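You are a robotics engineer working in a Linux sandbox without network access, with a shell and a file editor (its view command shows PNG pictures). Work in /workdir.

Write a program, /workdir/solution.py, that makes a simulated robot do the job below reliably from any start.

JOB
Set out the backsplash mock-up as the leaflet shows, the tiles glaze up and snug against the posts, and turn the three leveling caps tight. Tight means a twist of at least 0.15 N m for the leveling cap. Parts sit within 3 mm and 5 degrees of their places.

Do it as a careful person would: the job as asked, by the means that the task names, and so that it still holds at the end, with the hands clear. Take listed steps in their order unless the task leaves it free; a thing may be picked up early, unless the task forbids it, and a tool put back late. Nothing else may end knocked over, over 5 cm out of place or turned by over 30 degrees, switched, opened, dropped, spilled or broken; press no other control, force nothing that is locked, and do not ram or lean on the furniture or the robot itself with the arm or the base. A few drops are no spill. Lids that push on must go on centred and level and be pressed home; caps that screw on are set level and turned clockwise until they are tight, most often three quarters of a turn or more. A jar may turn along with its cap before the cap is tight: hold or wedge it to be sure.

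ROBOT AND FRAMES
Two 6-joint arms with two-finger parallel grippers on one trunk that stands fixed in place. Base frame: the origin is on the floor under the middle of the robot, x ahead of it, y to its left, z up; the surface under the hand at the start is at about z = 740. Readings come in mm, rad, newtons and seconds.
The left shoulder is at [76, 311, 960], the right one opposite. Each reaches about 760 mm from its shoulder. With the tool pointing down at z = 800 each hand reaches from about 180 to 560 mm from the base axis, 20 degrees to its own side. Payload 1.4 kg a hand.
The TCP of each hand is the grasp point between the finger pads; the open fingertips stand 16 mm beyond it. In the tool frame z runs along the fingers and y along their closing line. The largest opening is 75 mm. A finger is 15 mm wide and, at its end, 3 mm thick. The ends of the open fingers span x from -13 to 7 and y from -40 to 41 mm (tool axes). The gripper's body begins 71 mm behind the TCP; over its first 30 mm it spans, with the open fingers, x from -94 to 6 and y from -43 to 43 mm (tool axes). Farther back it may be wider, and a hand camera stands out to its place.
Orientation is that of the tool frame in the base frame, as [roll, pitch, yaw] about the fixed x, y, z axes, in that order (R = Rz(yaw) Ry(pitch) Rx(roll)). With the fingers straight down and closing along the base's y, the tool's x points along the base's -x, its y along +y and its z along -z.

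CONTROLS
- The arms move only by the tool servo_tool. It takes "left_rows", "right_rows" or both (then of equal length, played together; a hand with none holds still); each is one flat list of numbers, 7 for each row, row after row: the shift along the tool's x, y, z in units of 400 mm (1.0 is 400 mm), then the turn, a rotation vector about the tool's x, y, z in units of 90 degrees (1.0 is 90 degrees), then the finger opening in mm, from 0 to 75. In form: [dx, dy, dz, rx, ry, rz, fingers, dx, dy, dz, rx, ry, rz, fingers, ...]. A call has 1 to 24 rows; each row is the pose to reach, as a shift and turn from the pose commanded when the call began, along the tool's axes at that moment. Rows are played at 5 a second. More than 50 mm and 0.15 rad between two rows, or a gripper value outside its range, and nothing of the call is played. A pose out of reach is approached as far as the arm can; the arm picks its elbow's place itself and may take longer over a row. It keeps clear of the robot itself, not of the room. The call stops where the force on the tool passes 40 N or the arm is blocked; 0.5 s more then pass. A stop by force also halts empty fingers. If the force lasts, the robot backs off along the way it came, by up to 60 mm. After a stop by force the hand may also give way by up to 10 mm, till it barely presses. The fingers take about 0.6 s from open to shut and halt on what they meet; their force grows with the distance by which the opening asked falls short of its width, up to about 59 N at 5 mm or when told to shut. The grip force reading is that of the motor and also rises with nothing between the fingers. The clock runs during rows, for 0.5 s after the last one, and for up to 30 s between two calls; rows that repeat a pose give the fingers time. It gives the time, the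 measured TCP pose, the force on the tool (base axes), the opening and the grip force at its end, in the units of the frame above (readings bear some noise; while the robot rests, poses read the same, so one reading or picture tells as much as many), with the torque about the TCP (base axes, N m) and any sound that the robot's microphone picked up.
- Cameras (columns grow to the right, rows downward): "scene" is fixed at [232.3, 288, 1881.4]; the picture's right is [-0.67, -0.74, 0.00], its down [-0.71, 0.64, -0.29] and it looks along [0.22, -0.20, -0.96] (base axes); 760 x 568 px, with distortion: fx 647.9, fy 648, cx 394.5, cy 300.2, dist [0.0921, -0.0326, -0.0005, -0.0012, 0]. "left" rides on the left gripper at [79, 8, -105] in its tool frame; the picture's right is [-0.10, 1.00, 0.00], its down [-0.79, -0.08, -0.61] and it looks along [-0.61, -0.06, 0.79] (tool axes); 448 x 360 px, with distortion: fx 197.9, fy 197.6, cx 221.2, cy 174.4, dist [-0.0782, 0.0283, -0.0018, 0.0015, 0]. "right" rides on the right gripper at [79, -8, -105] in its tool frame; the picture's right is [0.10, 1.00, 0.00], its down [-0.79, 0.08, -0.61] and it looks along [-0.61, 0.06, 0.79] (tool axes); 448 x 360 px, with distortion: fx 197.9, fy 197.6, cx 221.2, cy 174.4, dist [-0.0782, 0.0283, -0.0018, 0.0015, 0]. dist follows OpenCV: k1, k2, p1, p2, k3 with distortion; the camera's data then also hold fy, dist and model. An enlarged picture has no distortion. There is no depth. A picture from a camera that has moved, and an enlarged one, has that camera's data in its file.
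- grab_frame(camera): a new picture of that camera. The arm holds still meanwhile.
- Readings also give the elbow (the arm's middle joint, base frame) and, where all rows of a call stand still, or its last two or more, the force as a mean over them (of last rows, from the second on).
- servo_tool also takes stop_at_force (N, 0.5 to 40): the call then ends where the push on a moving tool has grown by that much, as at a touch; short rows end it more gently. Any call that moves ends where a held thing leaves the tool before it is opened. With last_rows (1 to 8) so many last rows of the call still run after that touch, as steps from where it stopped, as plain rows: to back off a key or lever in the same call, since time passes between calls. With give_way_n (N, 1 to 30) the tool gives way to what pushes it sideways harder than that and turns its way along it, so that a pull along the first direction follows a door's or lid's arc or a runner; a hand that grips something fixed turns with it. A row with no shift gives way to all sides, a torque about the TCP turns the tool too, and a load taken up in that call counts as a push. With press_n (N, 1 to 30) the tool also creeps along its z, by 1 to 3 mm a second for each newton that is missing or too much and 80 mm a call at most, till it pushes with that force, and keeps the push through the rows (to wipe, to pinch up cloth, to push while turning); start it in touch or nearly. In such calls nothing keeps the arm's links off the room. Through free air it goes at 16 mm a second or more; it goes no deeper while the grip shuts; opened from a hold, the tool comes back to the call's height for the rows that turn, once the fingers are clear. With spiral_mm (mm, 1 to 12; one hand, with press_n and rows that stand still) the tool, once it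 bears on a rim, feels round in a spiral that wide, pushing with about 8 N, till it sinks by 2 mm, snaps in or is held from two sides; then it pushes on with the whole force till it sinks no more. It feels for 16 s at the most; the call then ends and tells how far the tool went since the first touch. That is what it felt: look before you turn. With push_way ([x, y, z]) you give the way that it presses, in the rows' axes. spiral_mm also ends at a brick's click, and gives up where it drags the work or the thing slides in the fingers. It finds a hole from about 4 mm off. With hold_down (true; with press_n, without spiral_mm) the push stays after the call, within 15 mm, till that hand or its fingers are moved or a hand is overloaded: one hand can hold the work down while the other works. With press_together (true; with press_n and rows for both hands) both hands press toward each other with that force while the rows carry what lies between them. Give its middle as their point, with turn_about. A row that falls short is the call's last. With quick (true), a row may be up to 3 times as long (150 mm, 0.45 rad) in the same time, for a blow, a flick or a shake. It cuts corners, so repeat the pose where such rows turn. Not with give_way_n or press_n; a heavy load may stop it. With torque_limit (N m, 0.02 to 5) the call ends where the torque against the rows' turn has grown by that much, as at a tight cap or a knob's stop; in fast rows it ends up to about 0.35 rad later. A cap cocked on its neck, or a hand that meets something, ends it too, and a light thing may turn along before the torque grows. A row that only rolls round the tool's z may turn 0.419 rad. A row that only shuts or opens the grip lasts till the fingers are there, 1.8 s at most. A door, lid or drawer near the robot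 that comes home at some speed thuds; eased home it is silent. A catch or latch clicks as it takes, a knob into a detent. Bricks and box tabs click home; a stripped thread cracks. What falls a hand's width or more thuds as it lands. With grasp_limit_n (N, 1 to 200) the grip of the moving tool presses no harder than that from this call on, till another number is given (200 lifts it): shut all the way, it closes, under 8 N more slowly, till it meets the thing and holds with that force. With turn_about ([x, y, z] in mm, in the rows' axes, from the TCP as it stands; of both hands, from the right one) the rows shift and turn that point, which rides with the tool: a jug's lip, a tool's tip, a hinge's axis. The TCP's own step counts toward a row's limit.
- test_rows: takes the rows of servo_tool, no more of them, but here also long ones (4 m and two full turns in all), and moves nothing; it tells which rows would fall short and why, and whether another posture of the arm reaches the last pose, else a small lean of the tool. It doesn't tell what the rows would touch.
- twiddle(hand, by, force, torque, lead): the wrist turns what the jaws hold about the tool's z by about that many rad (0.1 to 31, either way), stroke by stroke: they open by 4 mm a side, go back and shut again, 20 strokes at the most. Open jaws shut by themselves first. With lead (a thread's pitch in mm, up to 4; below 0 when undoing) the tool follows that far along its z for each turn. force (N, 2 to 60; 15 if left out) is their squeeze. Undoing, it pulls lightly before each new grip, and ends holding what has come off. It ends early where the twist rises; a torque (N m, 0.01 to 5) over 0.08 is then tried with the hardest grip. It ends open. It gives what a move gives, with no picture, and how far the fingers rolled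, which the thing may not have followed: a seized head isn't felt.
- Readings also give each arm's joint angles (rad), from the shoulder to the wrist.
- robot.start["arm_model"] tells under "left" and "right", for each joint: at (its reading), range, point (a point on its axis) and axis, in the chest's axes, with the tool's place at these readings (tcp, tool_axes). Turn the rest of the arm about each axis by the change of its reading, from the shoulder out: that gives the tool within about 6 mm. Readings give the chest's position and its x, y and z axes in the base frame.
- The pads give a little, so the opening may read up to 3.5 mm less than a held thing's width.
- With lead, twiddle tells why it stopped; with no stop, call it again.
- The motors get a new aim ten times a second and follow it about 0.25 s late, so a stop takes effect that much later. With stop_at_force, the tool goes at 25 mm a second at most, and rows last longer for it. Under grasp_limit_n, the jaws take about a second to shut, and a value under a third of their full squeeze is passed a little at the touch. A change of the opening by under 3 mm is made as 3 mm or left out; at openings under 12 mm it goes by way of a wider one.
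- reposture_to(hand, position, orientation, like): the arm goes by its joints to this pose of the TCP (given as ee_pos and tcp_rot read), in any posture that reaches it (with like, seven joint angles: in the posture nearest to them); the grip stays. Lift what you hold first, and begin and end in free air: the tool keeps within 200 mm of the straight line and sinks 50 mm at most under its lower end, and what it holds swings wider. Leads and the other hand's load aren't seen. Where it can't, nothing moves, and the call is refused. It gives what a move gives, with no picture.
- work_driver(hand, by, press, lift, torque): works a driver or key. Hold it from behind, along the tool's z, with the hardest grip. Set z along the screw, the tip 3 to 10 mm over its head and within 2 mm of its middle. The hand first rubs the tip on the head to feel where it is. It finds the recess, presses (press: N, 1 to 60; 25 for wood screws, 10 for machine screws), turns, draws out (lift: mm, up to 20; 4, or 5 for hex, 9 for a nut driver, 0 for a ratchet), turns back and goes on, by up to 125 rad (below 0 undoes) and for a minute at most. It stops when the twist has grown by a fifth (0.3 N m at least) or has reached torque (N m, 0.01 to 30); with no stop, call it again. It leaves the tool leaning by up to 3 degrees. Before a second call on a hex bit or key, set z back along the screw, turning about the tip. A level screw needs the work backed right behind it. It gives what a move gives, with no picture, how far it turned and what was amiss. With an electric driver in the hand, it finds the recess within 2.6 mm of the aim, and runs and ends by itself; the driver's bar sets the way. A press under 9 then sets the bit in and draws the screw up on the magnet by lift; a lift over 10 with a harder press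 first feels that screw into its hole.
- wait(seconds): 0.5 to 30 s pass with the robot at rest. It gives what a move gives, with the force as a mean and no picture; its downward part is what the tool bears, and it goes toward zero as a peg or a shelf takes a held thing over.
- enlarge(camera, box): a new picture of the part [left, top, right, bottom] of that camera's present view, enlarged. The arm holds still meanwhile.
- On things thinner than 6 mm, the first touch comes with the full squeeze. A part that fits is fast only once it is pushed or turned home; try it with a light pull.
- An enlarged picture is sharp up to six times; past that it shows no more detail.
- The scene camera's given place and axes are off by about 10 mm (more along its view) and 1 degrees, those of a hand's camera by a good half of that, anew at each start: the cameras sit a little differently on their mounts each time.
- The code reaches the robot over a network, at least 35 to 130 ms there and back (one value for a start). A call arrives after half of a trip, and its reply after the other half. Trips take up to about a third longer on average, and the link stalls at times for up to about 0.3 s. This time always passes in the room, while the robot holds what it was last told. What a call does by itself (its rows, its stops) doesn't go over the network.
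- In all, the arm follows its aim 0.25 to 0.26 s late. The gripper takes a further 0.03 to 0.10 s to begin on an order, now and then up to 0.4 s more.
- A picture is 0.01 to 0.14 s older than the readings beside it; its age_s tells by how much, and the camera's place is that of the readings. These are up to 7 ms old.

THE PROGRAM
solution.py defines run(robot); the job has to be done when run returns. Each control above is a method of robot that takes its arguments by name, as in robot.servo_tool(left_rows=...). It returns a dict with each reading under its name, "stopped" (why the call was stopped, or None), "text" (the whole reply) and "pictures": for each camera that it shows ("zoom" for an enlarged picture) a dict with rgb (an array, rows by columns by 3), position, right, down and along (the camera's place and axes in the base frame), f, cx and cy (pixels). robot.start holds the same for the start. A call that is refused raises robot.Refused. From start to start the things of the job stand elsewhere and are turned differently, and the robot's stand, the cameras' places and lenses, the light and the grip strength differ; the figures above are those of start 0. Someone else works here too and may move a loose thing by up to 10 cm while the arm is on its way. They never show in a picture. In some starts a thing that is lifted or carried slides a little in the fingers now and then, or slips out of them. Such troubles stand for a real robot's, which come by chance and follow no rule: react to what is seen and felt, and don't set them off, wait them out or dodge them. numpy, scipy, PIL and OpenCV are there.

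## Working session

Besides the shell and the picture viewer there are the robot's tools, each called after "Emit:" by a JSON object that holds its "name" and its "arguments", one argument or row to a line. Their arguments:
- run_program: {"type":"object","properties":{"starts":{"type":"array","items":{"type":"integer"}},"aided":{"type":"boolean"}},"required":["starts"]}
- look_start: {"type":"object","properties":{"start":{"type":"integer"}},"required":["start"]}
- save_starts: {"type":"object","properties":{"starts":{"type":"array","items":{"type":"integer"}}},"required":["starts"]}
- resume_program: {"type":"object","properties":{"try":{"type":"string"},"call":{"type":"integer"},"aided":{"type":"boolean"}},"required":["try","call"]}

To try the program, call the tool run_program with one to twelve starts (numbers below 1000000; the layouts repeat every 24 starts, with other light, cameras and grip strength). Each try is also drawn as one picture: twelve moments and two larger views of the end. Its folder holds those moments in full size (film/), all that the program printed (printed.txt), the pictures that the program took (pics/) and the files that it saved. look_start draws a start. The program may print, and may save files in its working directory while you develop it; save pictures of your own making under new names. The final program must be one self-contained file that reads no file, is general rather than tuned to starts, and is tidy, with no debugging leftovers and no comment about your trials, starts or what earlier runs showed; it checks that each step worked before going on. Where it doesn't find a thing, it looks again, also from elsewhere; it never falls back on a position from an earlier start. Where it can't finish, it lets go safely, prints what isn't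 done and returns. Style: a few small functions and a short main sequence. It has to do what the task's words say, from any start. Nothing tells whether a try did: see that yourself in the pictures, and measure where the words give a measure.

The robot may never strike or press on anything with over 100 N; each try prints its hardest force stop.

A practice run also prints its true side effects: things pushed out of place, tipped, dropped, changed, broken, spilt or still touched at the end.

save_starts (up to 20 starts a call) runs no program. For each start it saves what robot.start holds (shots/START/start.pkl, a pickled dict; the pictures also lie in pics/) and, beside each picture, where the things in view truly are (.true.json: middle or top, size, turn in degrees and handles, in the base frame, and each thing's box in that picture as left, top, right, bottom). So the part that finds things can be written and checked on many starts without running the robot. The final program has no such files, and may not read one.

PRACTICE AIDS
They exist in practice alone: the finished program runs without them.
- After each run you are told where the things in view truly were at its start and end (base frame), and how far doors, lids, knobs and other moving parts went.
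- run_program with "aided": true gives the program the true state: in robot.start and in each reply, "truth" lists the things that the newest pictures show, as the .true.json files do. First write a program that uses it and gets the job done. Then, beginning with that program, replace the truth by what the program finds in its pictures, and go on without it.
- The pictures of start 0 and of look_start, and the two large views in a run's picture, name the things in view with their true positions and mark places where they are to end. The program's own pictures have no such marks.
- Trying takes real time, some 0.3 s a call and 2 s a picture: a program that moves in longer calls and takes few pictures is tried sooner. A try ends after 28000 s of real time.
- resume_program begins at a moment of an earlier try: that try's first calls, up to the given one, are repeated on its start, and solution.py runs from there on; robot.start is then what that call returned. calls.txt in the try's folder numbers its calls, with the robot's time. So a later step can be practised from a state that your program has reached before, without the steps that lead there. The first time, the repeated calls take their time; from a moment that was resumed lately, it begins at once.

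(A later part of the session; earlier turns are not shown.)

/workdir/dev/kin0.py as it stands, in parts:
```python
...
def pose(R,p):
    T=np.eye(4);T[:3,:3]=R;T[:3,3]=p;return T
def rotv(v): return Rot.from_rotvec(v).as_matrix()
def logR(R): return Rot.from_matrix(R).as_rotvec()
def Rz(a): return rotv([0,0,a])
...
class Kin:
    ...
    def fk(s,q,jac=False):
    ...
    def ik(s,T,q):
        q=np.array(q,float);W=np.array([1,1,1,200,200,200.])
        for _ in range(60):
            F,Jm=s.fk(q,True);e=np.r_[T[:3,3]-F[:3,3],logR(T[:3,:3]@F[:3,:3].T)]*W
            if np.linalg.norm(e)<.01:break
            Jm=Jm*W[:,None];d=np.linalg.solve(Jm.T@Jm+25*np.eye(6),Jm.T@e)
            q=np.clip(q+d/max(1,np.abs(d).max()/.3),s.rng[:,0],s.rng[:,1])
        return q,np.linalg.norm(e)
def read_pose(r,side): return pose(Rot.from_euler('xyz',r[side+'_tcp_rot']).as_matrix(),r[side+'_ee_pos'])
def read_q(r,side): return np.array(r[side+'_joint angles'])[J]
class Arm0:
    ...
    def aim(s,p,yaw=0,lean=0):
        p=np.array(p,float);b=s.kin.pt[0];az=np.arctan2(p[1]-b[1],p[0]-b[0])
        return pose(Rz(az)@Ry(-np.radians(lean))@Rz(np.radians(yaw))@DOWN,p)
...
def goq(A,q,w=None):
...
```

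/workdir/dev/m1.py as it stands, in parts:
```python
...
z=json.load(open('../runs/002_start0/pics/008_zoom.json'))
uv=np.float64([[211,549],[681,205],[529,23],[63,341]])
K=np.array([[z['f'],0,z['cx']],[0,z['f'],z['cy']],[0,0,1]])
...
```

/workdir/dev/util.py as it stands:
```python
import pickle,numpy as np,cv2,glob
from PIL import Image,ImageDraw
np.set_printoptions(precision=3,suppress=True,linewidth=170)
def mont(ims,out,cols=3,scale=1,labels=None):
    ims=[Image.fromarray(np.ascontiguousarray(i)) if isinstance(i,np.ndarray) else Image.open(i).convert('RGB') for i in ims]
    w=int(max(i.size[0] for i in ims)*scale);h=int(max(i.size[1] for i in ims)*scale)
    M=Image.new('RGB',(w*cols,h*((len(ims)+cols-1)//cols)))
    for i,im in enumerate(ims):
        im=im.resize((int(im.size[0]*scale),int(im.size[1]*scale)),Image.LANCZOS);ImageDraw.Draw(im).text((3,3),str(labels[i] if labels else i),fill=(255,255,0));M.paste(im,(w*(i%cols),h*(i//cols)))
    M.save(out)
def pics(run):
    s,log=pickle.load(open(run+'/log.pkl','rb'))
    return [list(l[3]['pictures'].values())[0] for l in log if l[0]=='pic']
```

```bash
cd /workdir/dev; cat > v0.py <<'EOF'
from util import *
exec(open('/workdir/dev/kin0.py').read())
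from scipy.ndimage import gaussian_filter1d
inv=np.linalg.inv
def cam(c): return pose(Rot.from_matrix(np.array([c['right'],c['down'],c['along']]).T).as_matrix(),c['position'])
def pr(c,T,X):
    x=(X@T[:3,:3].T+T[:3,3]);return np.array([c['cx'],c['cy']])+c['f']*x[:,:2]/np.maximum(x[:,2:],1)
def samples(segs,step):
    X=[];D=[];K=[]
    for a,b,k in segs:
        a=np.array(a,float);b=np.array(b,float);L=np.linalg.norm(b-a);n=max(2,int(L/step))
        X.append(a+(b-a)*((np.arange(n)+.5)/n)[:,None]);D.append(np.tile((b-a)/L,(n,1)));K+=[k]*n
    return np.vstack(X),np.vstack(D),np.array(K)
cor=[[-185,-80,0],[185,-80,0],[185,80,0],[-185,80,0.]]
SEG=[(cor[i],cor[(i+1)%4],0) for i in range(4)]+[([-172,52,0],[172,52,0],1),([-154,-46,0],[-154,66,0],1),([154,-46,0],[154,66,0],1)]+[([a,0,0],[b,0,0],1) for a,b in((-172,-122),(-86,-18),(18,86),(122,172))]
def hmask(c,side):
    m=np.zeros(c['rgb'].shape[:2],np.uint8)
    for P in ([[178,148],[166,148],[70,265],[70,360],[178,360]],[[270,152],[286,152],[375,255],[375,360],[270,360]],[[70,260],[375,260],[375,360],[70,360]]):
        cv2.fillPoly(m,[np.int32(P)],1)
    return cv2.dilate(m,np.ones((15,15)))
def fit(c,T,radii,mask,use=(0,1)):
    X,D,K=samples(SEG,3);im=c['rgb'].astype(np.float32)
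    g=np.log(im[...,2]+10);lum=np.log(im.mean(2)+10);h,w=g.shape
    for rad in radii:
        u=pr(c,T,X);d=pr(c,T,X+D*.5)-u;d/=np.linalg.norm(d,axis=1)[:,None]+1e-9;n=np.c_[d[:,1],-d[:,0]]
        eye=inv(T)[:3,3];out=np.cross(D,[0,0,1]);sil=((eye-X)*out).sum(1)<0
        ok=(u>4).all(1)&(u<[w-5,h-5]).all(1)&((X@T[2,:3]+T[2,3])>20)
        ok[ok]=mask[u[ok,1].astype(int),u[ok,0].astype(int)]==0
        ok&=((K==0)&(sil|(rad>4)))|((K==1)&(rad<=6))
        s=np.arange(-rad-3,rad+3.01,.25);q=(u[ok,None]+s[None,:,None]*n[ok,None]).astype(np.float32)
        def prof(I): return sum(cv2.remap(I,q[...,0]+np.float32(t*d[ok,0:1]),q[...,1]+np.float32(t*d[ok,1:2]),cv2.INTER_CUBIC,borderMode=cv2.BORDER_REPLICATE) for t in(-1,0,1))/3
        r=np.where(K[ok,None]==0,gaussian_filter1d(prof(g),3 if rad<8 else 6,order=1,axis=1)*8,gaussian_filter1d(prof(lum),3,order=2,axis=1)*60)
        r=r*(np.abs(s)<=rad);k=np.clip(r.argmax(1),1,len(s)-2);i=np.arange(len(k));a,b,e=r[i,k-1],r[i,k],r[i,k+1]
        off=s[k]+.25*np.clip((a-e)/(2*(a-2*b+e)-1e-9),-1,1);wt=np.clip(b/.1,0,1)**2*(b>.03)*np.where(K[ok]==1,1,.3)
        tgt=u[ok]+off[:,None]*n[ok];N=n[ok];Xo=X[ok]
        for it in range(8):
            x=Xo@T[:3,:3].T+T[:3,3];res=((tgt-pr(c,T,Xo))*N).sum(1)
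            gx=c['f']/x[:,2:]*np.c_[N,-(N*x[:,:2]).sum(1)/x[:,2]];Jm=np.c_[gx,np.cross(x-[0,0,130],gx)]
            sc=max(.25,rad/6*.7**it);W=wt/(1+(res/sc)**2)**2/sc**2
            H=(Jm*W[:,None]).T@Jm;dx=np.linalg.solve(H+np.diag([.05]*3+[500]*3),Jm.T@(W*res))
            R=rotv(dx[3:]);T=pose(R,dx[:3]+[0,0,130]-R@[0,0,130])@T
    return T,H,res,wt,tgt,K[ok]
def draw(c,T,tgt=None,k=2):
    im=cv2.resize(c['rgb'],None,fx=k,fy=k,interpolation=cv2.INTER_CUBIC);X,D,K=samples(SEG,3)
    X=np.vstack([X,[[x,0,z] for x in(-104,0,104) for z in (0,10,36)],[[x,-60,z] for x in(-165,165) for z in (0,10)]])
    for p in pr(c,T,X[(X@T[2,:3]+T[2,3])>20]): cv2.circle(im,tuple(np.int32((p+.5)*k-.5)),1,(0,255,0),-1)
    return im
EOF
cat > m2.py <<'EOF'
from v0 import *
import sys
for run in sys.argv[1:]:
    st,log=pickle.load(open(f'../runs/{run}/log.pkl','rb'));b=st['truth'][0]
    B=pose(Rz(np.radians(b['yaw'])),b['centre'][:2]+[762]);out=[];ims=[];E={}
    for l in log:
        if l[0]!='pic':continue
        c=l[3]['pictures']['zoom'];side=l[1];C=cam(c);m=hmask(c,side);best=None
        for t in range(12):
            E0=E.get(side,np.eye(4)) if t else np.eye(4)
            if t>1:E0=E0@pose(rotv(np.random.randn(3)*.04),np.random.randn(3)*5)
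            try:o=fit(c,inv(C@E0)@B,(25,15,8,5,3,2,2),m)
            except Exception as e:continue
            sc=(o[3]*(np.abs(o[2])<.5)).sum()
            if best is None or sc>best[0]:best=(sc,o)
            if t>=1 and best[0]/best[1][3].sum()>.85:break
        T,H,res,wt,tgt,K=best[1];e=inv(C)@B@inv(T);fr=best[0]/wt.sum()
        if fr>.8:E[side]=e
        out.append(dict(side=side,r=l[4],C=C,T=T,H=H,fr=fr,n=best[0]));ims.append(draw(c,T,k=1))
    pickle.dump((st,B,out),open(f'cal_{run}.pkl','wb'));mont(ims[::4][:20],f'/tmp/{run}.png',5,.85)
    print(np.array([o['fr'] for o in out]).round(2))
    for o in out[::6]:
        Ct=B@inv(o['T']);M=read_pose(o['r'],o['side']);Mt=Ct@inv(o['C'])@M
        print(o['side'],M[:3,3],'dpos',Mt[:3,3]-M[:3,3],'drot(tool)',np.degrees(logR(M[:3,:3].T@Mt[:3,:3])))
EOF
python3 m2.py 006_start0 006_start25
```

```text
[1.   0.99 0.97 0.99 0.96 1.   1.   0.98 0.98 0.92 0.92 1.   0.97 0.96 1.   0.98 0.82 0.92 1.   1.   0.95 0.95 0.93 0.86 0.83 1.   0.98 0.87 1.   0.91 0.97 1.   0.95
 0.98 0.93 0.9  0.97 0.97 0.98 0.98 0.99 0.98 0.97 0.98 0.98 0.98 0.97 0.98 0.98 0.99 0.99 0.98 0.98 1.   1.   0.94 0.99 0.99 0.95 0.96 1.   0.97 1.   0.96 1.   1.
 1.   0.97 0.99 1.   1.   0.99 1.   0.98 0.99 1.   0.95 1.   1.   1.   0.98 0.98 0.97 0.98 1.   1.   0.99 1.  ]
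right [422.7 -75.7 884.6] dpos [-8.197  8.503 -1.497] drot(tool) [-3.313 -1.229  0.226]
right [ 418.3 -119.7  858.6] dpos [ 1.627  3.666 -5.034] drot(tool) [ 3.065 -0.251  1.362]
right [432.9 -27.7 880.3] dpos [-0.114  4.017 -5.725] drot(tool) [ 2.619 -1.47   1.124]
right [437.9  97.4 856.5] dpos [-8.897  6.259 -3.156] drot(tool) [-2.19  -2.09   0.096]
right [ 493.1 -133.5  927.2] dpos [1.076 2.669 2.405] drot(tool) [2.777 0.637 0.371]
right [388.5 -19.8 904.9] dpos [-1.943  0.882 -1.705] drot(tool) [ 1.445 -1.85   1.028]
right [430.3 -97.3 852.7] dpos [-5.174  0.981 -2.66 ] drot(tool) [ 0.639 -2.93   0.677]
right [429.8 -98.5 844.2] dpos [-5.381  1.013 -3.171] drot(tool) [ 0.677 -2.915  0.753]
right [ 430.9 -102.3  851.8] dpos [-5.175  0.396 -2.969] drot(tool) [ 0.79  -2.832  0.607]
left [386.7 -15.2 844.7] dpos [-5.294 -2.579 -1.768] drot(tool) [ 0.529 -0.397 -1.593]
left [475.2  89.1 888.6] dpos [-0.056 -0.783 -3.212] drot(tool) [ 0.944  0.023 -2.31 ]
left [467.7 -48.7 841.3] dpos [-2.981 -3.586 -4.051] drot(tool) [ 0.6    0.068 -1.801]
left [461.1  93.3 860.6] dpos [-0.981 -2.996 -4.836] drot(tool) [ 1.117 -0.526 -1.807]
left [427.5 -27.5 875.1] dpos [-2.962 -3.021 -2.029] drot(tool) [ 0.272  0.083 -1.777]
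left [376.   13.6 839.4] dpos [-5.067 -0.916  1.349] drot(tool) [ 0.297  0.367 -1.717]
[0.96 0.99 0.92 0.98 0.96 1.   0.99 0.99 0.91 1.   0.99 0.96 1.   1.   0.99 0.99 0.89 1.   1.   0.97 0.98 1.   0.98 1.   0.98 1.   1.   0.98 0.97 0.9  0.97 0.91 1.
 1.   0.98 1.   0.99 0.98 1.   0.99 0.99 0.99 0.98 0.99 0.98 0.99 0.99 1.   1.   0.99 0.99 1.   1.   0.83 0.94 0.96 0.98 1.   0.99 1.   0.97 0.95 0.89 0.96 0.83 0.98
 0.99 0.99 0.93 0.99 1.   1.   0.98 1.   0.99 0.98 0.98 0.98 0.99 0.95 0.98 0.97 0.93 0.99 1.   1.   0.99 0.96]
right [508.4 -43.2 857. ] dpos [ -0.785 -12.862  -6.977] drot(tool) [0.253 0.119 0.462]
right [455.1 -80.8 845.6] dpos [-5.788 -8.773 -8.336] drot(tool) [0.251 0.298 0.128]
right [458.7 -29.3 875.9] dpos [  0.462 -10.245  -7.299] drot(tool) [0.081 0.224 0.136]
right [ 437.7 -136.   855.4] dpos [-3.039  8.47   0.037] drot(tool) [-0.055  0.089 -0.07 ]
right [496.1 -16.5 916. ] dpos [ -1.589 -11.907  -7.189] drot(tool) [0.165 0.153 0.355]
right [ 438.9 -198.2  919.6] dpos [-9.006 -4.953 -6.713] drot(tool) [ 0.231 -0.424  0.062]
right [ 428.6 -100.9  843.3] dpos [-10.783  -0.062  -7.305] drot(tool) [ 0.248  0.022 -0.015]
right [427.3 -99.1 843.2] dpos [-10.794   0.447  -7.388] drot(tool) [0.298 0.023 0.023]
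right [ 430.7 -102.6  852.3] dpos [-10.761  -0.111  -7.363] drot(tool) [ 0.265 -0.003 -0.01 ]
left [391.9  35.  904.3] dpos [-0.774  4.078 -5.389] drot(tool) [0.236 0.357 3.816]
left [385.2 -15.8 844.9] dpos [ 3.898  2.73  -3.734] drot(tool) [0.158 0.571 3.701]
left [370.8  79.8 871.5] dpos [ 4.364 -0.384 -3.428] drot(tool) [ 0.552 -0.242  3.551]
left [371.2 126.1 883.8] dpos [ 3.812  0.775 -2.892] drot(tool) [0.604 0.113 3.707]
left [380.  -97.1 884.6] dpos [ 0.551  3.161 -6.893] drot(tool) [-0.671  0.3    3.723]
left [399.7   7.7 853.2] dpos [-1.163  3.803 -3.926] drot(tool) [-0.404  0.812  3.803]
```

View /tmp/006_start0.png

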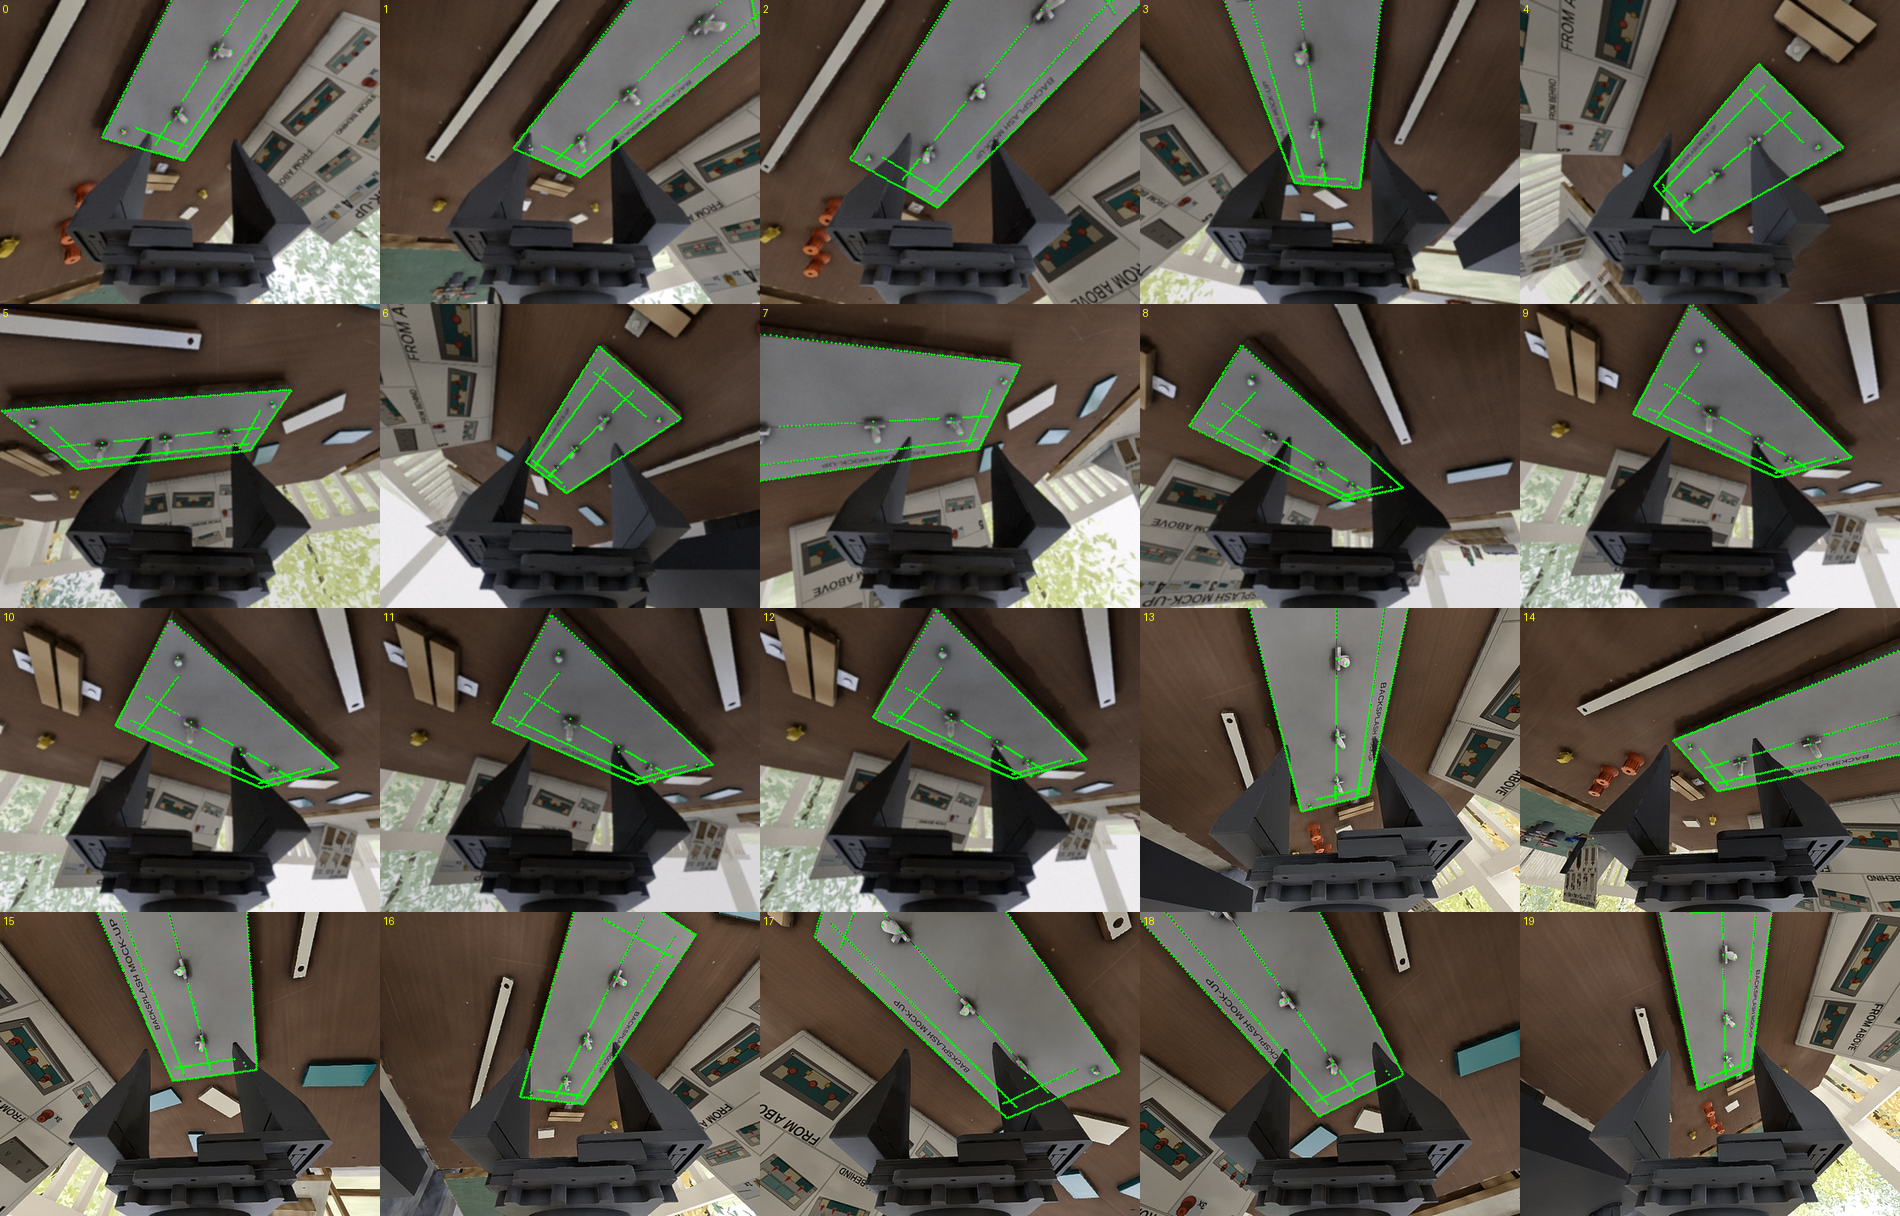

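```bash
cd /workdir/dev; cat > m3.py <<'EOF'
from v0 import *
from scipy.optimize import least_squares
import sys
def torque(K,q):
    T,Jm=K.fk(q,True);A=Jm[3:].T
    # joint points
    P=[];X=np.eye(4)
    for i in range(6):
        P.append(X[:3,:3]@K.pt[i]+X[:3,3]);R=rotv(K.ax[i]*(q[i]-K.at[i]));X=X@pose(R,K.pt[i]-R@K.pt[i])
    ms=[(1,1.0,(P[1]+P[2])/2),(2,1.0,(P[2]+P[3])/2),(3,.5,P[4]),(5,1.0,(T@[-40,0,-110,1])[:3])]
    return np.array([sum(np.cross(c-P[i],[0,0,-9.81e-3*m])@A[i] for k,m,c in ms if k>=i) for i in range(6)])
for run in sys.argv[1:]:
  st,B,out=pickle.load(open(f'cal_{run}.pkl','rb'))
  _,log=pickle.load(open(f'../runs/{run}/log.pkl','rb'));cmd={l[4]['time']:l[2] for l in log if l[0]=='go'}
  for side in('right','left'):
    K=Kin(st,side);O=[o for o in out if o['side']==side and o['fr']>.9]
    for o in O:
        o['M']=read_pose(o['r'],side);o['q']=read_q(o['r'],side);o['tau']=torque(K,o['q']);o['lag']=K.ik(o['M'],o['q'])[0]-K.ik(cmd[o['r']['time']],o['q'])[0]
        o['cam']=inv(o['M'])@o['C'];o['Hs']=np.linalg.cholesky(inv(inv(o['H']+1e-3*np.eye(6))+np.diag([.01]*3+[1e-6]*3))).T
    print(run,side,len(O),'cam spread',np.std([o['cam'][:3,3] for o in O],0),np.mean([o['cam'][:3,3] for o in O],0))
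    def errs(x,mode):
        E=[]
        Bx=B@pose(Rz(x[15]/100),x[12:15])
        for o in O:
            dq=x[:6]/57.3
            if 'c' in mode:dq=dq+x[16:22]/57.3*o['tau']
            if 'b' in mode:dq=dq+x[22:28]/57.3*np.tanh(o['lag']/.003)
            if 's' in mode:dq=dq+x[28:34]/57.3*(o['q']-[.5,.7,1.3,.9,1.57,0])
            if 'g' in mode:dq=dq+x[34:40]/57.3*np.tanh(o['tau']/.05)
            Mt=K.fk(o['q']+dq)@inv(K.fk(o['q']))@o['M'];Ct=Mt@o['cam']@pose(rotv(x[9:12]/57.3),x[6:9])
            D=o['T']@inv(inv(Ct)@Bx);E.append(np.r_[(D@[0,0,130,1])[:3]-[0,0,130],logR(D[:3,:3])])
        return np.array(E)
    for mode in('','c','cb','cs','cbg','cbsg'):
        f=lambda x:np.r_[np.concatenate([o['Hs']@e for o,e in zip(O,errs(x,mode))]),x/np.r_[[3]*6,[6]*3,[1]*3,1,1,3,1,[1]*24]]
        r=least_squares(f,np.zeros(40),loss='soft_l1',max_nfev=12);E=errs(r.x,mode)
        print('  ',mode,'rms',np.sqrt((E[:,:3]**2).mean(0)),np.degrees(np.sqrt((E[:,3:]**2).mean(0))))
        if mode in('c','cbg'):print('      off',r.x[:6],'cam',r.x[6:12],'board',r.x[12:16],'\n      c',r.x[16:22],'b',r.x[22:28],'g',r.x[34:40])
EOF
time python3 m3.py 006_start0 006_start25
```

```text
006_start0 right 48 cam spread [0.303 0.369 0.24 ] [  79.159   -7.902 -105.529]
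    rms [1.768 1.627 2.63 ] [0.57  0.373 0.213]
   c rms [1.742 5.01  3.48 ] [2.242 1.248 0.788]
      off [ 0.336 -0.12   0.063 -0.831 -0.059  0.315] cam [-0.097 -0.39  -0.205  0.491 -0.695  0.17 ] board [0.002 0.187 0.125 0.498] 
      c [ 0.    -0.022  0.112 -0.364 -0.063 -0.001] b [0. 0. 0. 0. 0. 0.] g [0. 0. 0. 0. 0. 0.]
   cb rms [1.819 3.466 3.057] [1.303 0.629 0.397]
   cs rms [1.941 5.39  3.456] [2.322 1.401 0.849]
   cbg rms [2.206 2.922 2.942] [0.817 0.506 0.28 ]
      off [ 0.698 -1.329  0.258 -2.471  0.516  0.022] cam [-0.336 -1.655 -1.291  0.795 -0.676  0.618] board [-0.465  0.859  0.294  0.945] 
      c [ 0.     0.037  0.739 -0.882 -0.041 -0.013] b [0.13  0.028 0.175 0.306 0.059 0.093] g [ 0.    -1.323  0.256 -2.32   0.112 -0.244]
   cbsg rms [2.102 2.837 2.854] [0.949 0.574 0.355]
006_start0 left 36 cam spread [0.501 0.552 0.266] [  78.954    7.568 -104.424]
    rms [1.049 1.489 2.621] [0.286 0.529 0.301]
   c rms [1.37  2.322 2.675] [0.613 0.661 0.378]
      off [ 0.16  -0.95   0.006 -1.607 -0.036  1.834] cam [-0.683 -1.024 -0.662  0.07   0.347 -0.313] board [ 0.261  0.629  0.239 -0.217] 
      c [-0.     0.053  0.306 -0.259 -0.17   0.03 ] b [0. 0. 0. 0. 0. 0.] g [0. 0. 0. 0. 0. 0.]
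   cb rms [1.527 2.797 2.733] [0.803 0.77  0.56 ]
   cs rms [1.019 1.683 2.543] [0.267 0.512 0.327]
   cbg rms [1.033 2.049 2.485] [0.464 0.524 0.379]
      off [ 0.075 -0.764  0.    -1.968 -0.196  2.07 ] cam [-0.917 -1.448 -0.883 -0.004  0.317 -0.042] board [0.443 0.856 0.384 0.005] 
      c [-0.     0.097  0.331 -0.096 -0.134  0.022] b [ 0.137  0.046 -0.014  0.033  0.068  0.152] g [ 0.    -0.757  0.     0.218  0.023  0.431]
   cbsg rms [1.323 2.423 2.601] [0.657 0.662 0.442]
006_start25 right 51 cam spread [0.29  0.265 0.195] [  79.185   -7.707 -105.462]
    rms [0.828 0.833 1.112] [0.239 0.234 0.19 ]
   c rms [0.838 0.833 1.008] [0.233 0.207 0.168]
      off [-0.185 -1.777 -0.001 -0.833 -0.174  1.719] cam [ 2.142 -6.838 -2.574  0.094  0.994 -1.696] board [ 0.958 -1.435  2.48   0.363] 
      c [-0.     0.096  0.281  0.377  0.945 -0.415] b [0. 0. 0. 0. 0. 0.] g [0. 0. 0. 0. 0. 0.]
   cb rms [3.392 3.694 1.633] [0.884 0.361 0.259]
   cs rms [1.286 1.271 0.948] [0.419 0.268 0.205]
   cbg rms [1.958 2.062 1.13 ] [0.611 0.303 0.194]
      off [-0.01  -0.492 -0.042 -1.567  0.062  1.302] cam [ 1.466 -2.149 -1.556  0.782  1.02  -1.27 ] board [-0.082  0.43   0.272  0.806] 
      c [ 0.     0.014  0.464 -0.109 -0.024 -0.01 ] b [ 0.101 -0.015 -0.078 -0.072  0.071  0.033] g [-0.    -0.488 -0.042 -0.24   0.008 -0.192]
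   cbsg rms [1.906 1.864 1.11 ] [0.657 0.354 0.18 ]
006_start25 left 33 cam spread [0.385 0.716 0.295] [  79.516    8.035 -104.663]
    rms [0.916 1.199 1.463] [0.368 0.363 0.207]
   c rms [1.265 1.797 1.887] [0.464 0.334 0.185]
      off [-0.356  0.63   0.038 -0.388 -0.839 -2.747] cam [ 0.939  0.503  0.583 -0.383 -0.229  0.817] board [-0.085 -0.369  0.128  0.696] 
      c [ 0.     0.008 -0.044  0.471  0.003  0.004] b [0. 0. 0. 0. 0. 0.] g [0. 0. 0. 0. 0. 0.]
   cb rms [1.439 2.09  2.21 ] [0.557 0.425 0.193]
   cs rms [1.082 1.74  1.914] [0.472 0.335 0.239]
   cbg rms [1.467 1.837 1.885] [0.643 0.436 0.335]
      off [-0.481  0.488 -0.015 -0.523 -1.071 -2.966] cam [ 1.095  0.533  0.515 -0.334 -0.352  0.576] board [-0.029 -0.366  0.132  0.843] 
      c [ 0.    -0.009 -0.098  0.575  0.077  0.001] b [ 0.204  0.009 -0.002 -0.1    0.28   0.285] g [ 0.     0.485 -0.015  0.296  0.055  0.015]
   cbsg rms [1.023 1.506 1.991] [0.572 0.381 0.241]
real	2m24.720s
user	2m42.353s
sys	0m0.184s
```

```bash
cd /workdir/dev; python3 - <<'EOF'
from v0 import *
st,log=pickle.load(open('../runs/006_start0/log.pkl','rb'));K=Kin(st,'right')
L=[l for l in log if l[0] in('go','wait') and l[1]=='right']
q0=None
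for l in L[-39:-2]:
    q=read_q(l[4],'right');qm=K.ik(read_pose(l[4],'right'),q)[0];qc=K.ik(l[2],q)[0]
    if q0 is None:q0=qc
    print(l[0],l[4]['time'],np.degrees(qc-q0)[1].round(1),'q',np.degrees(qm-q0).round(2),'lag',np.degrees(qm-qc).round(2),l[4]['right_contact_force'])
EOF
```

```text
go 118.0 0.0 q [ 0.37 -0.44 -0.7   0.62  0.44 -0.44] lag [ 0.37 -0.44 -0.7   0.62  0.44 -0.44] [3.8, 1.4, 0.8]
go 118.8 0.3 q [ 0.4  -0.41 -0.55  0.45  0.45  0.18] lag [ 0.25 -0.71 -0.25  0.15  0.15 -0.12] [-0.9, -1.3, 2.7]
go 119.6 0.6 q [ 0.48 -0.   -0.64  0.54  0.53  0.26] lag [ 0.18 -0.6  -0.04 -0.06 -0.07 -0.34] [-2.6, -2.2, 0.4]
go 120.6 0.9 q [ 0.53  0.17 -0.68  0.64  0.85  0.68] lag [ 0.08 -0.73  0.22 -0.26 -0.05 -0.22] [-2.4, -1.4, 0.4]
go 121.4 1.2 q [ 0.54  0.18 -0.7   0.64  0.82  0.58] lag [-0.06 -1.02  0.5  -0.56 -0.38 -0.62] [-1.8, -0.9, 0.1]
go 122.4 1.5 q [ 0.65  0.82 -0.94  1.23  1.16  1.12] lag [-0.1  -0.68  0.56 -0.27 -0.34 -0.38] [-4.0, -2.0, 0.0]
go 123.2 1.8 q [ 0.64  0.91 -0.9   1.22  1.16  1.12] lag [-0.26 -0.89  0.9  -0.58 -0.64 -0.68] [-3.9, -2.2, 0.1]
go 124.2 2.1 q [ 0.81  1.34 -1.42  1.72  1.5   1.49] lag [-0.24 -0.76  0.68 -0.38 -0.6  -0.61] [-0.9, -1.7, 0.0]
go 125.0 2.4 q [ 0.94  1.52 -1.52  1.82  1.71  1.62] lag [-0.26 -0.88  0.88 -0.58 -0.69 -0.78] [-4.2, -2.6, -0.2]
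wait 126.8 2.4 q [ 0.95  1.44 -1.41  1.68  1.72  1.62] lag [-0.25 -0.96  0.99 -0.72 -0.68 -0.78] [-3.4, -2.8, -0.2]
wait 132.4 2.4 q [ 0.97  1.5  -1.53  1.73  1.72  1.65] lag [-0.23 -0.9   0.87 -0.67 -0.68 -0.75] [-3.6, -3.2, -0.7]
go 133.2 2.1 q [ 0.96  1.52 -1.68  1.87  1.72  1.64] lag [-0.09 -0.58  0.42 -0.23 -0.38 -0.46] [-3.7, -3.2, -0.3]
go 134.1 1.8 q [ 0.87  1.58 -1.78  1.97  1.67  1.66] lag [-0.03 -0.22  0.02  0.17 -0.13 -0.14] [-1.7, -0.7, 0.7]
go 135.0 1.5 q [ 0.81  1.57 -1.77  1.96  1.65  1.6 ] lag [ 0.06  0.07 -0.27  0.46  0.15  0.1 ] [-1.6, -0.5, -0.2]
go 135.9 1.2 q [ 0.69  1.49 -1.66  1.59  1.49  1.44] lag [ 0.09  0.29 -0.46  0.39  0.29  0.24] [1.8, 1.4, -0.5]
go 137.0 0.9 q [ 0.56  1.51 -1.72  1.61  1.14  1.26] lag [ 0.11  0.61 -0.82  0.71  0.24  0.36] [-1.4, 0.6, -1.8]
go 137.9 0.6 q [ 0.46  1.57 -1.23  0.88  0.97  1.05] lag [ 0.16  0.97 -0.63  0.28  0.37  0.45] [3.8, 2.9, -0.2]
go 138.8 0.3 q [ 0.43  1.35 -0.99  0.87  0.92  0.92] lag [ 0.28  1.05 -0.69  0.57  0.62  0.62] [3.1, 1.9, -0.7]
go 139.7 0.0 q [ 0.28  0.92 -0.49  0.38  0.7   0.77] lag [ 0.28  0.92 -0.49  0.38  0.7   0.77] [3.3, 2.5, -0.6]
go 140.7 -0.3 q [ 0.25  0.93 -0.48  0.35  0.39  0.2 ] lag [ 0.4   1.23 -0.78  0.65  0.69  0.5 ] [1.7, 1.9, -1.1]
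go 141.5 -0.6 q [ 0.18  0.64 -0.25 -0.09  0.14  0.13] lag [ 0.48  1.24 -0.85  0.51  0.74  0.73] [4.1, 3.4, -0.7]
go 142.5 -0.9 q [-0.09  0.22  0.24 -0.58 -0.25 -0.12] lag [ 0.36  1.12 -0.66  0.32  0.65  0.78] [7.1, 3.7, -2.0]
go 143.3 -1.2 q [-0.25 -0.29  0.85 -0.95 -0.66 -0.76] lag [ 0.35  0.91 -0.35  0.25  0.54  0.44] [-0.2, 1.9, -0.1]
go 144.3 -1.5 q [-0.44 -0.31  0.85 -0.93 -0.88 -1.04] lag [ 0.31  1.19 -0.65  0.57  0.62  0.46] [2.6, 2.0, -0.2]
go 145.1 -1.8 q [-0.65 -0.77  1.26 -1.38 -1.19 -1.23] lag [ 0.25  1.03 -0.54  0.42  0.61  0.57] [3.1, 1.9, -0.7]
go 146.1 -2.1 q [-0.77 -1.18  1.65 -1.76 -1.51 -1.29] lag [ 0.28  0.92 -0.45  0.34  0.59  0.81] [3.9, 2.8, -1.2]
go 146.9 -2.4 q [-0.82 -1.16  1.63 -1.73 -1.87 -1.92] lag [ 0.38  1.24 -0.77  0.67  0.53  0.48] [3.0, 1.4, -0.2]
wait 148.7 -2.4 q [-0.83 -1.17  1.64 -1.73 -1.88 -1.93] lag [ 0.37  1.23 -0.76  0.67  0.52  0.47] [2.9, 2.5, -0.7]
wait 154.3 -2.4 q [-0.86 -1.28  1.77 -1.87 -1.89 -1.96] lag [ 0.34  1.12 -0.63  0.53  0.51  0.44] [3.3, 2.1, -0.9]
go 155.1 -2.1 q [-0.87 -1.25  1.71 -1.79 -1.85 -1.86] lag [ 0.18  0.85 -0.39  0.31  0.25  0.24] [3.3, 1.8, 0.3]
go 155.9 -1.8 q [-0.82 -1.2   1.65 -1.73 -1.72 -1.82] lag [ 0.08  0.6  -0.15  0.07  0.08 -0.02] [0.8, 0.0, -1.5]
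go 156.9 -1.5 q [-0.69 -1.24  1.71 -1.46 -1.62 -1.59] lag [ 0.06  0.26  0.21  0.04 -0.12 -0.09] [-2.3, -1.9, -1.4]
go 157.8 -1.2 q [-0.79 -1.23  1.67 -1.43 -1.69 -1.63] lag [-0.19 -0.03  0.47 -0.23 -0.49 -0.43] [-0.5, -0.4, -0.9]
go 158.7 -0.9 q [-0.68 -1.2   1.57 -1.31 -1.32 -1.42] lag [-0.23 -0.3   0.67 -0.41 -0.42 -0.52] [-5.8, -3.7, -1.2]
go 159.6 -0.6 q [-0.46 -1.17  0.84 -0.68 -1.06 -0.73] lag [-0.16 -0.57  0.24 -0.08 -0.46 -0.13] [-3.5, -2.5, -0.4]
go 160.5 -0.3 q [-0.33 -0.68  0.59 -0.58 -0.48 -0.72] lag [-0.18 -0.38  0.28 -0.28 -0.18 -0.42] [-3.6, -3.0, -0.6]
go 161.3 0.0 q [-0.33 -0.68  0.56 -0.56 -0.55 -0.61] lag [-0.33 -0.68  0.56 -0.56 -0.55 -0.61] [-3.0, -2.6, -0.8]
```

```bash
cd /workdir/dev; cat > m3.py <<'EOF'
from v0 import *
import sys
def torque(K,q):
    T,Jm=K.fk(q,True);A=Jm[3:].T
    P=[];X=np.eye(4)
    for i in range(6):
        P.append(X[:3,:3]@K.pt[i]+X[:3,3]);R=rotv(K.ax[i]*(q[i]-K.at[i]));X=X@pose(R,K.pt[i]-R@K.pt[i])
    ms=[(1,1.0,(P[1]+P[2])/2),(2,1.0,(P[2]+P[3])/2),(3,.5,P[4]),(5,1.0,(T@[-40,0,-110,1])[:3])]
    return np.array([sum(np.cross(c-P[i],[0,0,-9.81e-3*m])@A[i] for k,m,c in ms if k>=i) for i in range(6)])
def skew(v):return np.array([[0,-v[2],v[1]],[v[2],0,-v[0]],[-v[1],v[0],0]])
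for run in sys.argv[1:]:
  st,B,out=pickle.load(open(f'cal_{run}.pkl','rb'))
  _,log=pickle.load(open(f'../runs/{run}/log.pkl','rb'));cmd={l[4]['time']:l[2] for l in log if l[0]=='go'}
  for side in('right','left'):
    K=Kin(st,side);O=[o for o in out if o['side']==side and o['fr']>.93][:38]
    for o in O:
        o['M']=read_pose(o['r'],side);o['q']=read_q(o['r'],side);o['tau']=torque(K,o['q']);o['lag']=K.ik(o['M'],o['q'])[0]-K.ik(cmd[o['r']['time']],o['q'])[0]
        o['Hs']=np.linalg.cholesky(inv(inv(o['H']*.1+1e-3*np.eye(6))+np.diag([.09]*3+[4e-6]*3))).T
    print(run,side,len(O))
    for mode in('','c','cb','cs','cg','cbg','cbgB','cbsgB'):
        x=np.zeros(46);pri=np.r_[[3]*6,[6]*3,[1]*3,1,1,3,1,[1]*24,[3]*3,[1]*3]
        for it in range(6):
            Bx=B@pose(Rz(x[15]/100),x[12:15]);HH=np.diag(1/pri**2);g=-x/pri**2;E=[];chi=[]
            for o in O:
                F=np.zeros((6,46));F[:,:6]=np.eye(6)
                if 'c' in mode:F[:,16:22]=np.diag(o['tau'])
                if 'b' in mode:F[:,22:28]=np.diag(np.tanh(o['lag']/.003))
                if 's' in mode:F[:,28:34]=np.diag(o['q']-[.5,.7,1.3,.9,1.57,0])
                if 'g' in mode:F[:,34:40]=np.diag(np.tanh(o['tau']/.05))
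                F/=57.3;T,Jm=K.fk(o['q']+F@x,True);Ct=pose(rotv(x[43:46]/57.3),x[40:43]+[60,0,960]-rotv(x[43:46]/57.3)@[60,0,960])@T@inv(K.fk(o['q']))@o['C']@pose(rotv(x[9:12]/57.3),x[6:9])
                D=o['T']@inv(inv(Ct)@Bx);e=np.r_[(D@[0,0,130,1])[:3]-[0,0,130],logR(D[:3,:3])];E.append(e)
                p=(Ct@[0,0,130,1])[:3];R=Ct[:3,:3];G=np.vstack([Jm[:3]-skew(p-T[:3,3])@Jm[3:],Jm[3:]])@F
                G[:3,6:9]=R;G[:3,9:12]=-R@skew([0,0,130])/57.3;G[3:,9:12]=R/57.3;G[:3,12:15]=-B[:3,:3];G[:3,15]=-np.cross([0,0,1],p-B[:3,3])/100;G[5,15]=-.01
                if 'B' in mode:G[:3,40:43]=np.eye(3);G[:3,43:46]=-skew(p-[60,0,960])/57.3;G[3:,43:46]=np.eye(3)/57.3
                G=-np.vstack([R.T@G[:3],R.T@G[3:]]);A=o['Hs']@G;b=o['Hs']@e;w=1/(1+b@b/30) if it>1 else 1;HH+=w*A.T@A;g+=w*A.T@b;chi.append(b@b)
            x+=np.linalg.solve(HH,g)
        E=np.array(E);print('  %6s'%mode,'med',np.median(np.abs(E[:,:3]),0)*1.5,np.degrees(np.median(np.abs(E[:,3:]),0)*1.5),'chi',np.median(chi).round(1))
        if mode in('cbgB',):print('      off',x[:6],'cam',x[6:12],'board',x[12:16],'\n      c',x[16:22],'b',x[22:28],'g',x[34:40],'B',x[40:])
    L=[l for l in log if l[0]=='go' and l[1]==side];lag=[];tau=[]
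    for l in L:
        q=read_q(l[4],side);qm=K.ik(read_pose(l[4],side),q)[0];lag.append(qm-K.ik(l[2],q)[0]);Jm=K.fk(q,True)[1]
        tau.append(Jm[:3].T@l[4][side+'_contact_force']/1000+Jm[3:].T@l[4][side+'_ft_torque'])
    lag=np.array(lag);tau=np.array(tau);print('   kp',[np.polyfit(lag[:,i],tau[:,i],1).round(2) for i in range(6)],[np.corrcoef(lag[:,i],tau[:,i])[0,1].round(2) for i in range(6)])
EOF
time python3 m3.py 006_start0 006_start25 | sed 's/np.float64//g;s/array//g'
```

```text
006_start0 right 38
         med [1.419 0.624 0.915] [0.295 0.185 0.3  ] chi 12.4
       c med [1.049 0.707 0.399] [0.271 0.307 0.197] chi 8.3
      cb med [0.579 0.683 0.537] [0.286 0.171 0.14 ] chi 2.8
      cs med [1.082 0.694 0.621] [0.25  0.29  0.179] chi 7.1
      cg med [1.048 0.726 0.417] [0.213 0.34  0.196] chi 9.2
     cbg med [0.586 0.69  0.56 ] [0.287 0.175 0.131] chi 2.8
    cbgB med [0.639 0.408 0.581] [0.169 0.162 0.072] chi 1.6
      off [ 1.959  0.388  0.077 -3.31   0.478  0.963] cam [-4.023 -5.48  -3.436 -0.068  0.176  0.142] board [-0.14   0.337  2.155  0.565] 
      c [ 0.     0.06  -0.095  0.513  0.487  0.01 ] b [0.181 0.033 0.009 0.004 0.132 0.053] g [ 0.     0.043  0.009  0.546 -0.018  0.148] B [-3.128 -0.992 -2.155  0.078 -1.098 -1.6  ]
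   cbsgB med [0.615 0.431 0.679] [0.163 0.155 0.053] chi 1.5
   kp [([13.15,  0.04]), ([-26.05,   0.34]), ([118.39,   0.62]), ([-17.3 ,   0.26]), ([-0.5,  0. ]), ([ 8.28, -0.05])] [(0.14), (-0.54), (0.67), (-0.1), (-0.03), (0.34)]
006_start0 left 36
         med [0.931 1.032 1.188] [0.236 0.383 0.211] chi 12.2
       c med [0.623 0.935 1.261] [0.2   0.159 0.161] chi 8.5
      cb med [0.521 0.603 1.168] [0.218 0.171 0.161] chi 3.9
      cs med [0.477 0.893 1.059] [0.196 0.198 0.153] chi 6.5
      cg med [0.573 0.923 1.294] [0.16  0.178 0.179] chi 7.4
     cbg med [0.467 0.62  1.164] [0.224 0.169 0.095] chi 3.3
    cbgB med [0.334 0.505 0.992] [0.129 0.133 0.094] chi 1.2
      off [ 0.516 -0.54   0.531 -1.569 -0.596  1.929] cam [-1.886 -3.46  -0.277 -0.134  0.501  0.023] board [0.131 0.167 2.11  0.222] 
      c [ 0.     0.058 -0.014  0.205 -0.472  0.016] b [0.161 0.039 0.006 0.027 0.1   0.065] g [ 0.    -0.06   0.059  0.148  0.08   0.329] B [-1.397  1.31  -2.11   0.269 -0.442  0.756]
   cbsgB med [0.344 0.505 1.007] [0.123 0.138 0.098] chi 1.2
   kp [([30.22, -0.04]), ([-29.08,   0.27]), ([85.06, -0.14]), ([-106.66,    0.24]), ([8.24, 0.03]), ([10.71,  0.03])] [(0.33), (-0.57), (0.55), (-0.65), (0.38), (0.34)]
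006_start25 right 38
         med [1.082 1.001 1.269] [0.339 0.268 0.212] chi 12.4
       c med [0.774 0.751 0.853] [0.264 0.28  0.141] chi 8.9
      cb med [0.483 0.591 0.711] [0.331 0.226 0.173] chi 4.9
      cs med [0.895 0.656 0.896] [0.326 0.241 0.172] chi 8.3
      cg med [0.805 0.612 0.783] [0.275 0.286 0.156] chi 8.6
     cbg med [0.463 0.609 0.687] [0.3   0.255 0.151] chi 5.1
    cbgB med [0.612 0.551 0.424] [0.118 0.138 0.066] chi 2.2
      off [-0.197  0.211  0.598 -0.708 -0.7    0.232] cam [ 6.04  -6.342 -3.551  0.048  0.03  -0.424] board [0.021 0.025 2.056 0.161] 
      c [ 0.     0.045 -0.034  0.434  0.49   0.005] b [0.171 0.026 0.011 0.018 0.08  0.055] g [0.    0.023 0.066 0.165 0.054 0.026] B [-0.222  0.185 -2.056 -0.074 -1.092 -0.151]
   cbsgB med [0.616 0.486 0.435] [0.128 0.136 0.065] chi 2.2
   kp [([17.97,  0.03]), ([-21.76,   0.24]), ([62.97, -0.04]), ([-47.  ,   0.05]), ([0.67, 0.01]), ([10.32, -0.02])] [(0.16), (-0.46), (0.48), (-0.32), (0.04), (0.44)]
006_start25 left 31
         med [0.962 0.904 1.252] [0.357 0.301 0.272] chi 12.4
       c med [0.848 1.406 0.936] [0.226 0.18  0.134] chi 7.8
      cb med [1.033 1.113 1.168] [0.214 0.286 0.182] chi 3.8
      cs med [0.825 1.559 0.864] [0.299 0.215 0.198] chi 6.3
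      cg med [0.771 1.406 0.962] [0.208 0.181 0.187] chi 6.1
     cbg med [0.978 1.139 1.148] [0.183 0.218 0.161] chi 3.6
    cbgB med [0.712 0.917 0.873] [0.162 0.266 0.12 ] chi 2.0
      off [-0.567  0.09   0.53  -0.104 -1.171 -3.265] cam [ 1.332  1.026  2.348 -0.141 -0.114  0.199] board [-0.062 -0.107  0.956  0.076] 
      c [0.    0.057 0.004 0.5   0.565 0.01 ] b [ 0.126  0.023 -0.009 -0.025  0.011  0.056] g [ 0.     0.01   0.059 -0.1    0.072  0.395] B [ 0.966 -0.555 -0.956 -0.139 -1.147 -0.499]
   cbsgB med [0.85  0.995 0.933] [0.209 0.22  0.132] chi 2.1
   kp [([16.07,  0.05]), ([-22.93,   0.3 ]), ([69.37,  0.26]), ([-43.94,   0.47]), ([-0.77, -0.01]), ([14.53,  0.04])] [(0.14), (-0.41), (0.5), (-0.31), (-0.04), (0.47)]
real	0m4.658s
user	0m4.532s
sys	0m0.200s
```

```bash
cd /workdir/dev && cat >> kin0.py <<'EOF'
def play(A,qs,tag=None,w=None,**kw):
    rows=[];w=A.w if w is None else w
    for q in qs:
        P=A.kin.fk(q);D=np.linalg.inv(A.cmd)@P;rows+=list(D[:3,3]/400)+list(logR(D[:3,:3])/(np.pi/2))+[w]
    A.r=A.robot.servo_tool(**{A.side+'_rows':[float(x) for x in rows]},**kw);A.cmd=P
    A.log.append(('play',tag,np.array(qs),{k:v for k,v in A.r.items() if k.startswith(A.side) or k in('time','stopped')}))
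    return A.r
EOF
cat > e4.py <<'EOF'
def run(robot):
    log=[]
    A=Arm0(robot,'right',log);rng=np.random.default_rng(0)
    q=np.array([0,0.5,1.5,1,1.57,0])
    goq(A,A.kin.ik(A.aim([400,-100,930],lean=20),q)[0])
    T0=A.aim([470,-60,850],lean=20,yaw=50);q0=A.kin.ik(T0,q)[0];goq(A,q0)
    band=np.radians([.35,1.05,.8,.6,.65,.7])
    def tgt():
        T=T0.copy();T[:3,3]+=rng.uniform(-2,2,3);return A.kin.ik(T,q0)[0]
    sg=np.array([1,1,-1,1,1,1.])
    for n,amp in((1,3),(3,3),(8,3),(1,5),(3,5),(8,5),(16,5)):
        for t in range(10):
            g=tgt();s=g-sg*band*amp
            play(A,[s,s,s]+[s+(g-s)*(k+1)/n for k in range(n)]+[g],('ramp',n,amp))
    for rep,a0,a1,n in((1,3,0,16),(1,2,.5,20),(2,2,.6,10),(1,4,0,22),(2,1.6,.8,10)):
        for t in range(10):
            g=tgt();am=np.linspace(a0,a1,n)*(-1)**np.arange(n)
            play(A,[g+sg*band*a for a in am for _ in range(rep)]+[g,g],('dither',rep,a0,a1,n))
    # pulses from the middle of the band
    for j in range(6):
        for a in (1.0,1.3,1.6,2.0,2.5,3.2):
            for s in (1,1,-1,-1):
                g=A.kin.ik(read_pose(A.r,'right'),q0)[0];p=g.copy();p[j]+=s*a*band[j]
                play(A,[g,p,g],('pulse',j,a,s))
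    pickle.dump((robot.start,log),open('log.pkl','wb'))
EOF
cat kin0.py e4.py > ../solution.py
```

```text
(no output)
```

Emit:
{"name": "run_program", "arguments": {
  "starts": [0]
}}

```text
start 0: the program ran to its end; ended at 612 s after 266 calls; force stops 0; side effects: none; picture: runs/007_start0/film.png
truly, at the start (base frame, mm): tile mock-up board middle [477.0, 31.0, 769.0], turned -95.0 degrees; cream half tile middle [697.0, -362.0, 745.0], turned -111.0 degrees; teal subway tile middle [284.0, 285.0, 745.0], turned -13.0 degrees; teal subway tile middle [610.0, 473.0, 745.0], turned -100.0 degrees; cream half tile middle [477.0, -342.0, 745.0], turned -80.0 degrees; teal subway tile middle [642.0, 271.0, 745.0], turned 9.0 degrees; cream subway tile middle [499.0, 312.0, 745.0], turned -57.0 degrees; teal subway tile middle [496.0, 516.0, 745.0], turned -154.0 degrees; joint spacer middle [687.0, -270.0, 752.0], turned -119.0 degrees; joint spacer middle [308.0, -391.0, 752.0], turned 157.0 degrees; edge trim middle [307.0, -77.0, 745.0], turned -102.0 degrees; leveling cap middle [391.0, -272.0, 757.0], turned 101.0 degrees; leveling cap middle [388.0, -363.0, 757.0], turned 162.0 degrees; leveling cap middle [407.0, -437.0, 757.0], turned -70.0 degrees
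truly, at the end (base frame, mm): tile mock-up board middle [477.0, 31.0, 769.0], turned -95.0 degrees; cream half tile middle [697.0, -362.0, 745.0], turned -111.0 degrees; teal subway tile middle [284.0, 285.0, 745.0], turned -13.0 degrees; teal subway tile middle [610.0, 473.0, 745.0], turned -100.0 degrees; cream half tile middle [477.0, -342.0, 745.0], turned -80.0 degrees; teal subway tile middle [642.0, 271.0, 745.0], turned 9.0 degrees; cream subway tile middle [499.0, 312.0, 745.0], turned -57.0 degrees; teal subway tile middle [496.0, 516.0, 745.0], turned -154.0 degrees; joint spacer middle [687.0, -270.0, 752.0], turned -119.0 degrees; edge trim middle [307.0, -77.0, 745.0], turned -102.0 degrees; leveling cap middle [407.0, -437.0, 757.0], turned -70.0 degrees; leaflet middle [819.0, 38.0, 873.0], turned -90.0 degrees
right q [0.532 0.326 1.641 0.825 1.571 0.   ] dq [-0.145  0.228 -0.637  1.132 -0.387 -0.517] [398.8, -101.1, 931.4] None
right q [ 0.605  0.663  1.481  0.649  1.597 -0.802] dq [-0.292 -0.703  0.572  0.63  -0.551  0.55 ] [466.3, -62.6, 851.8] None
```

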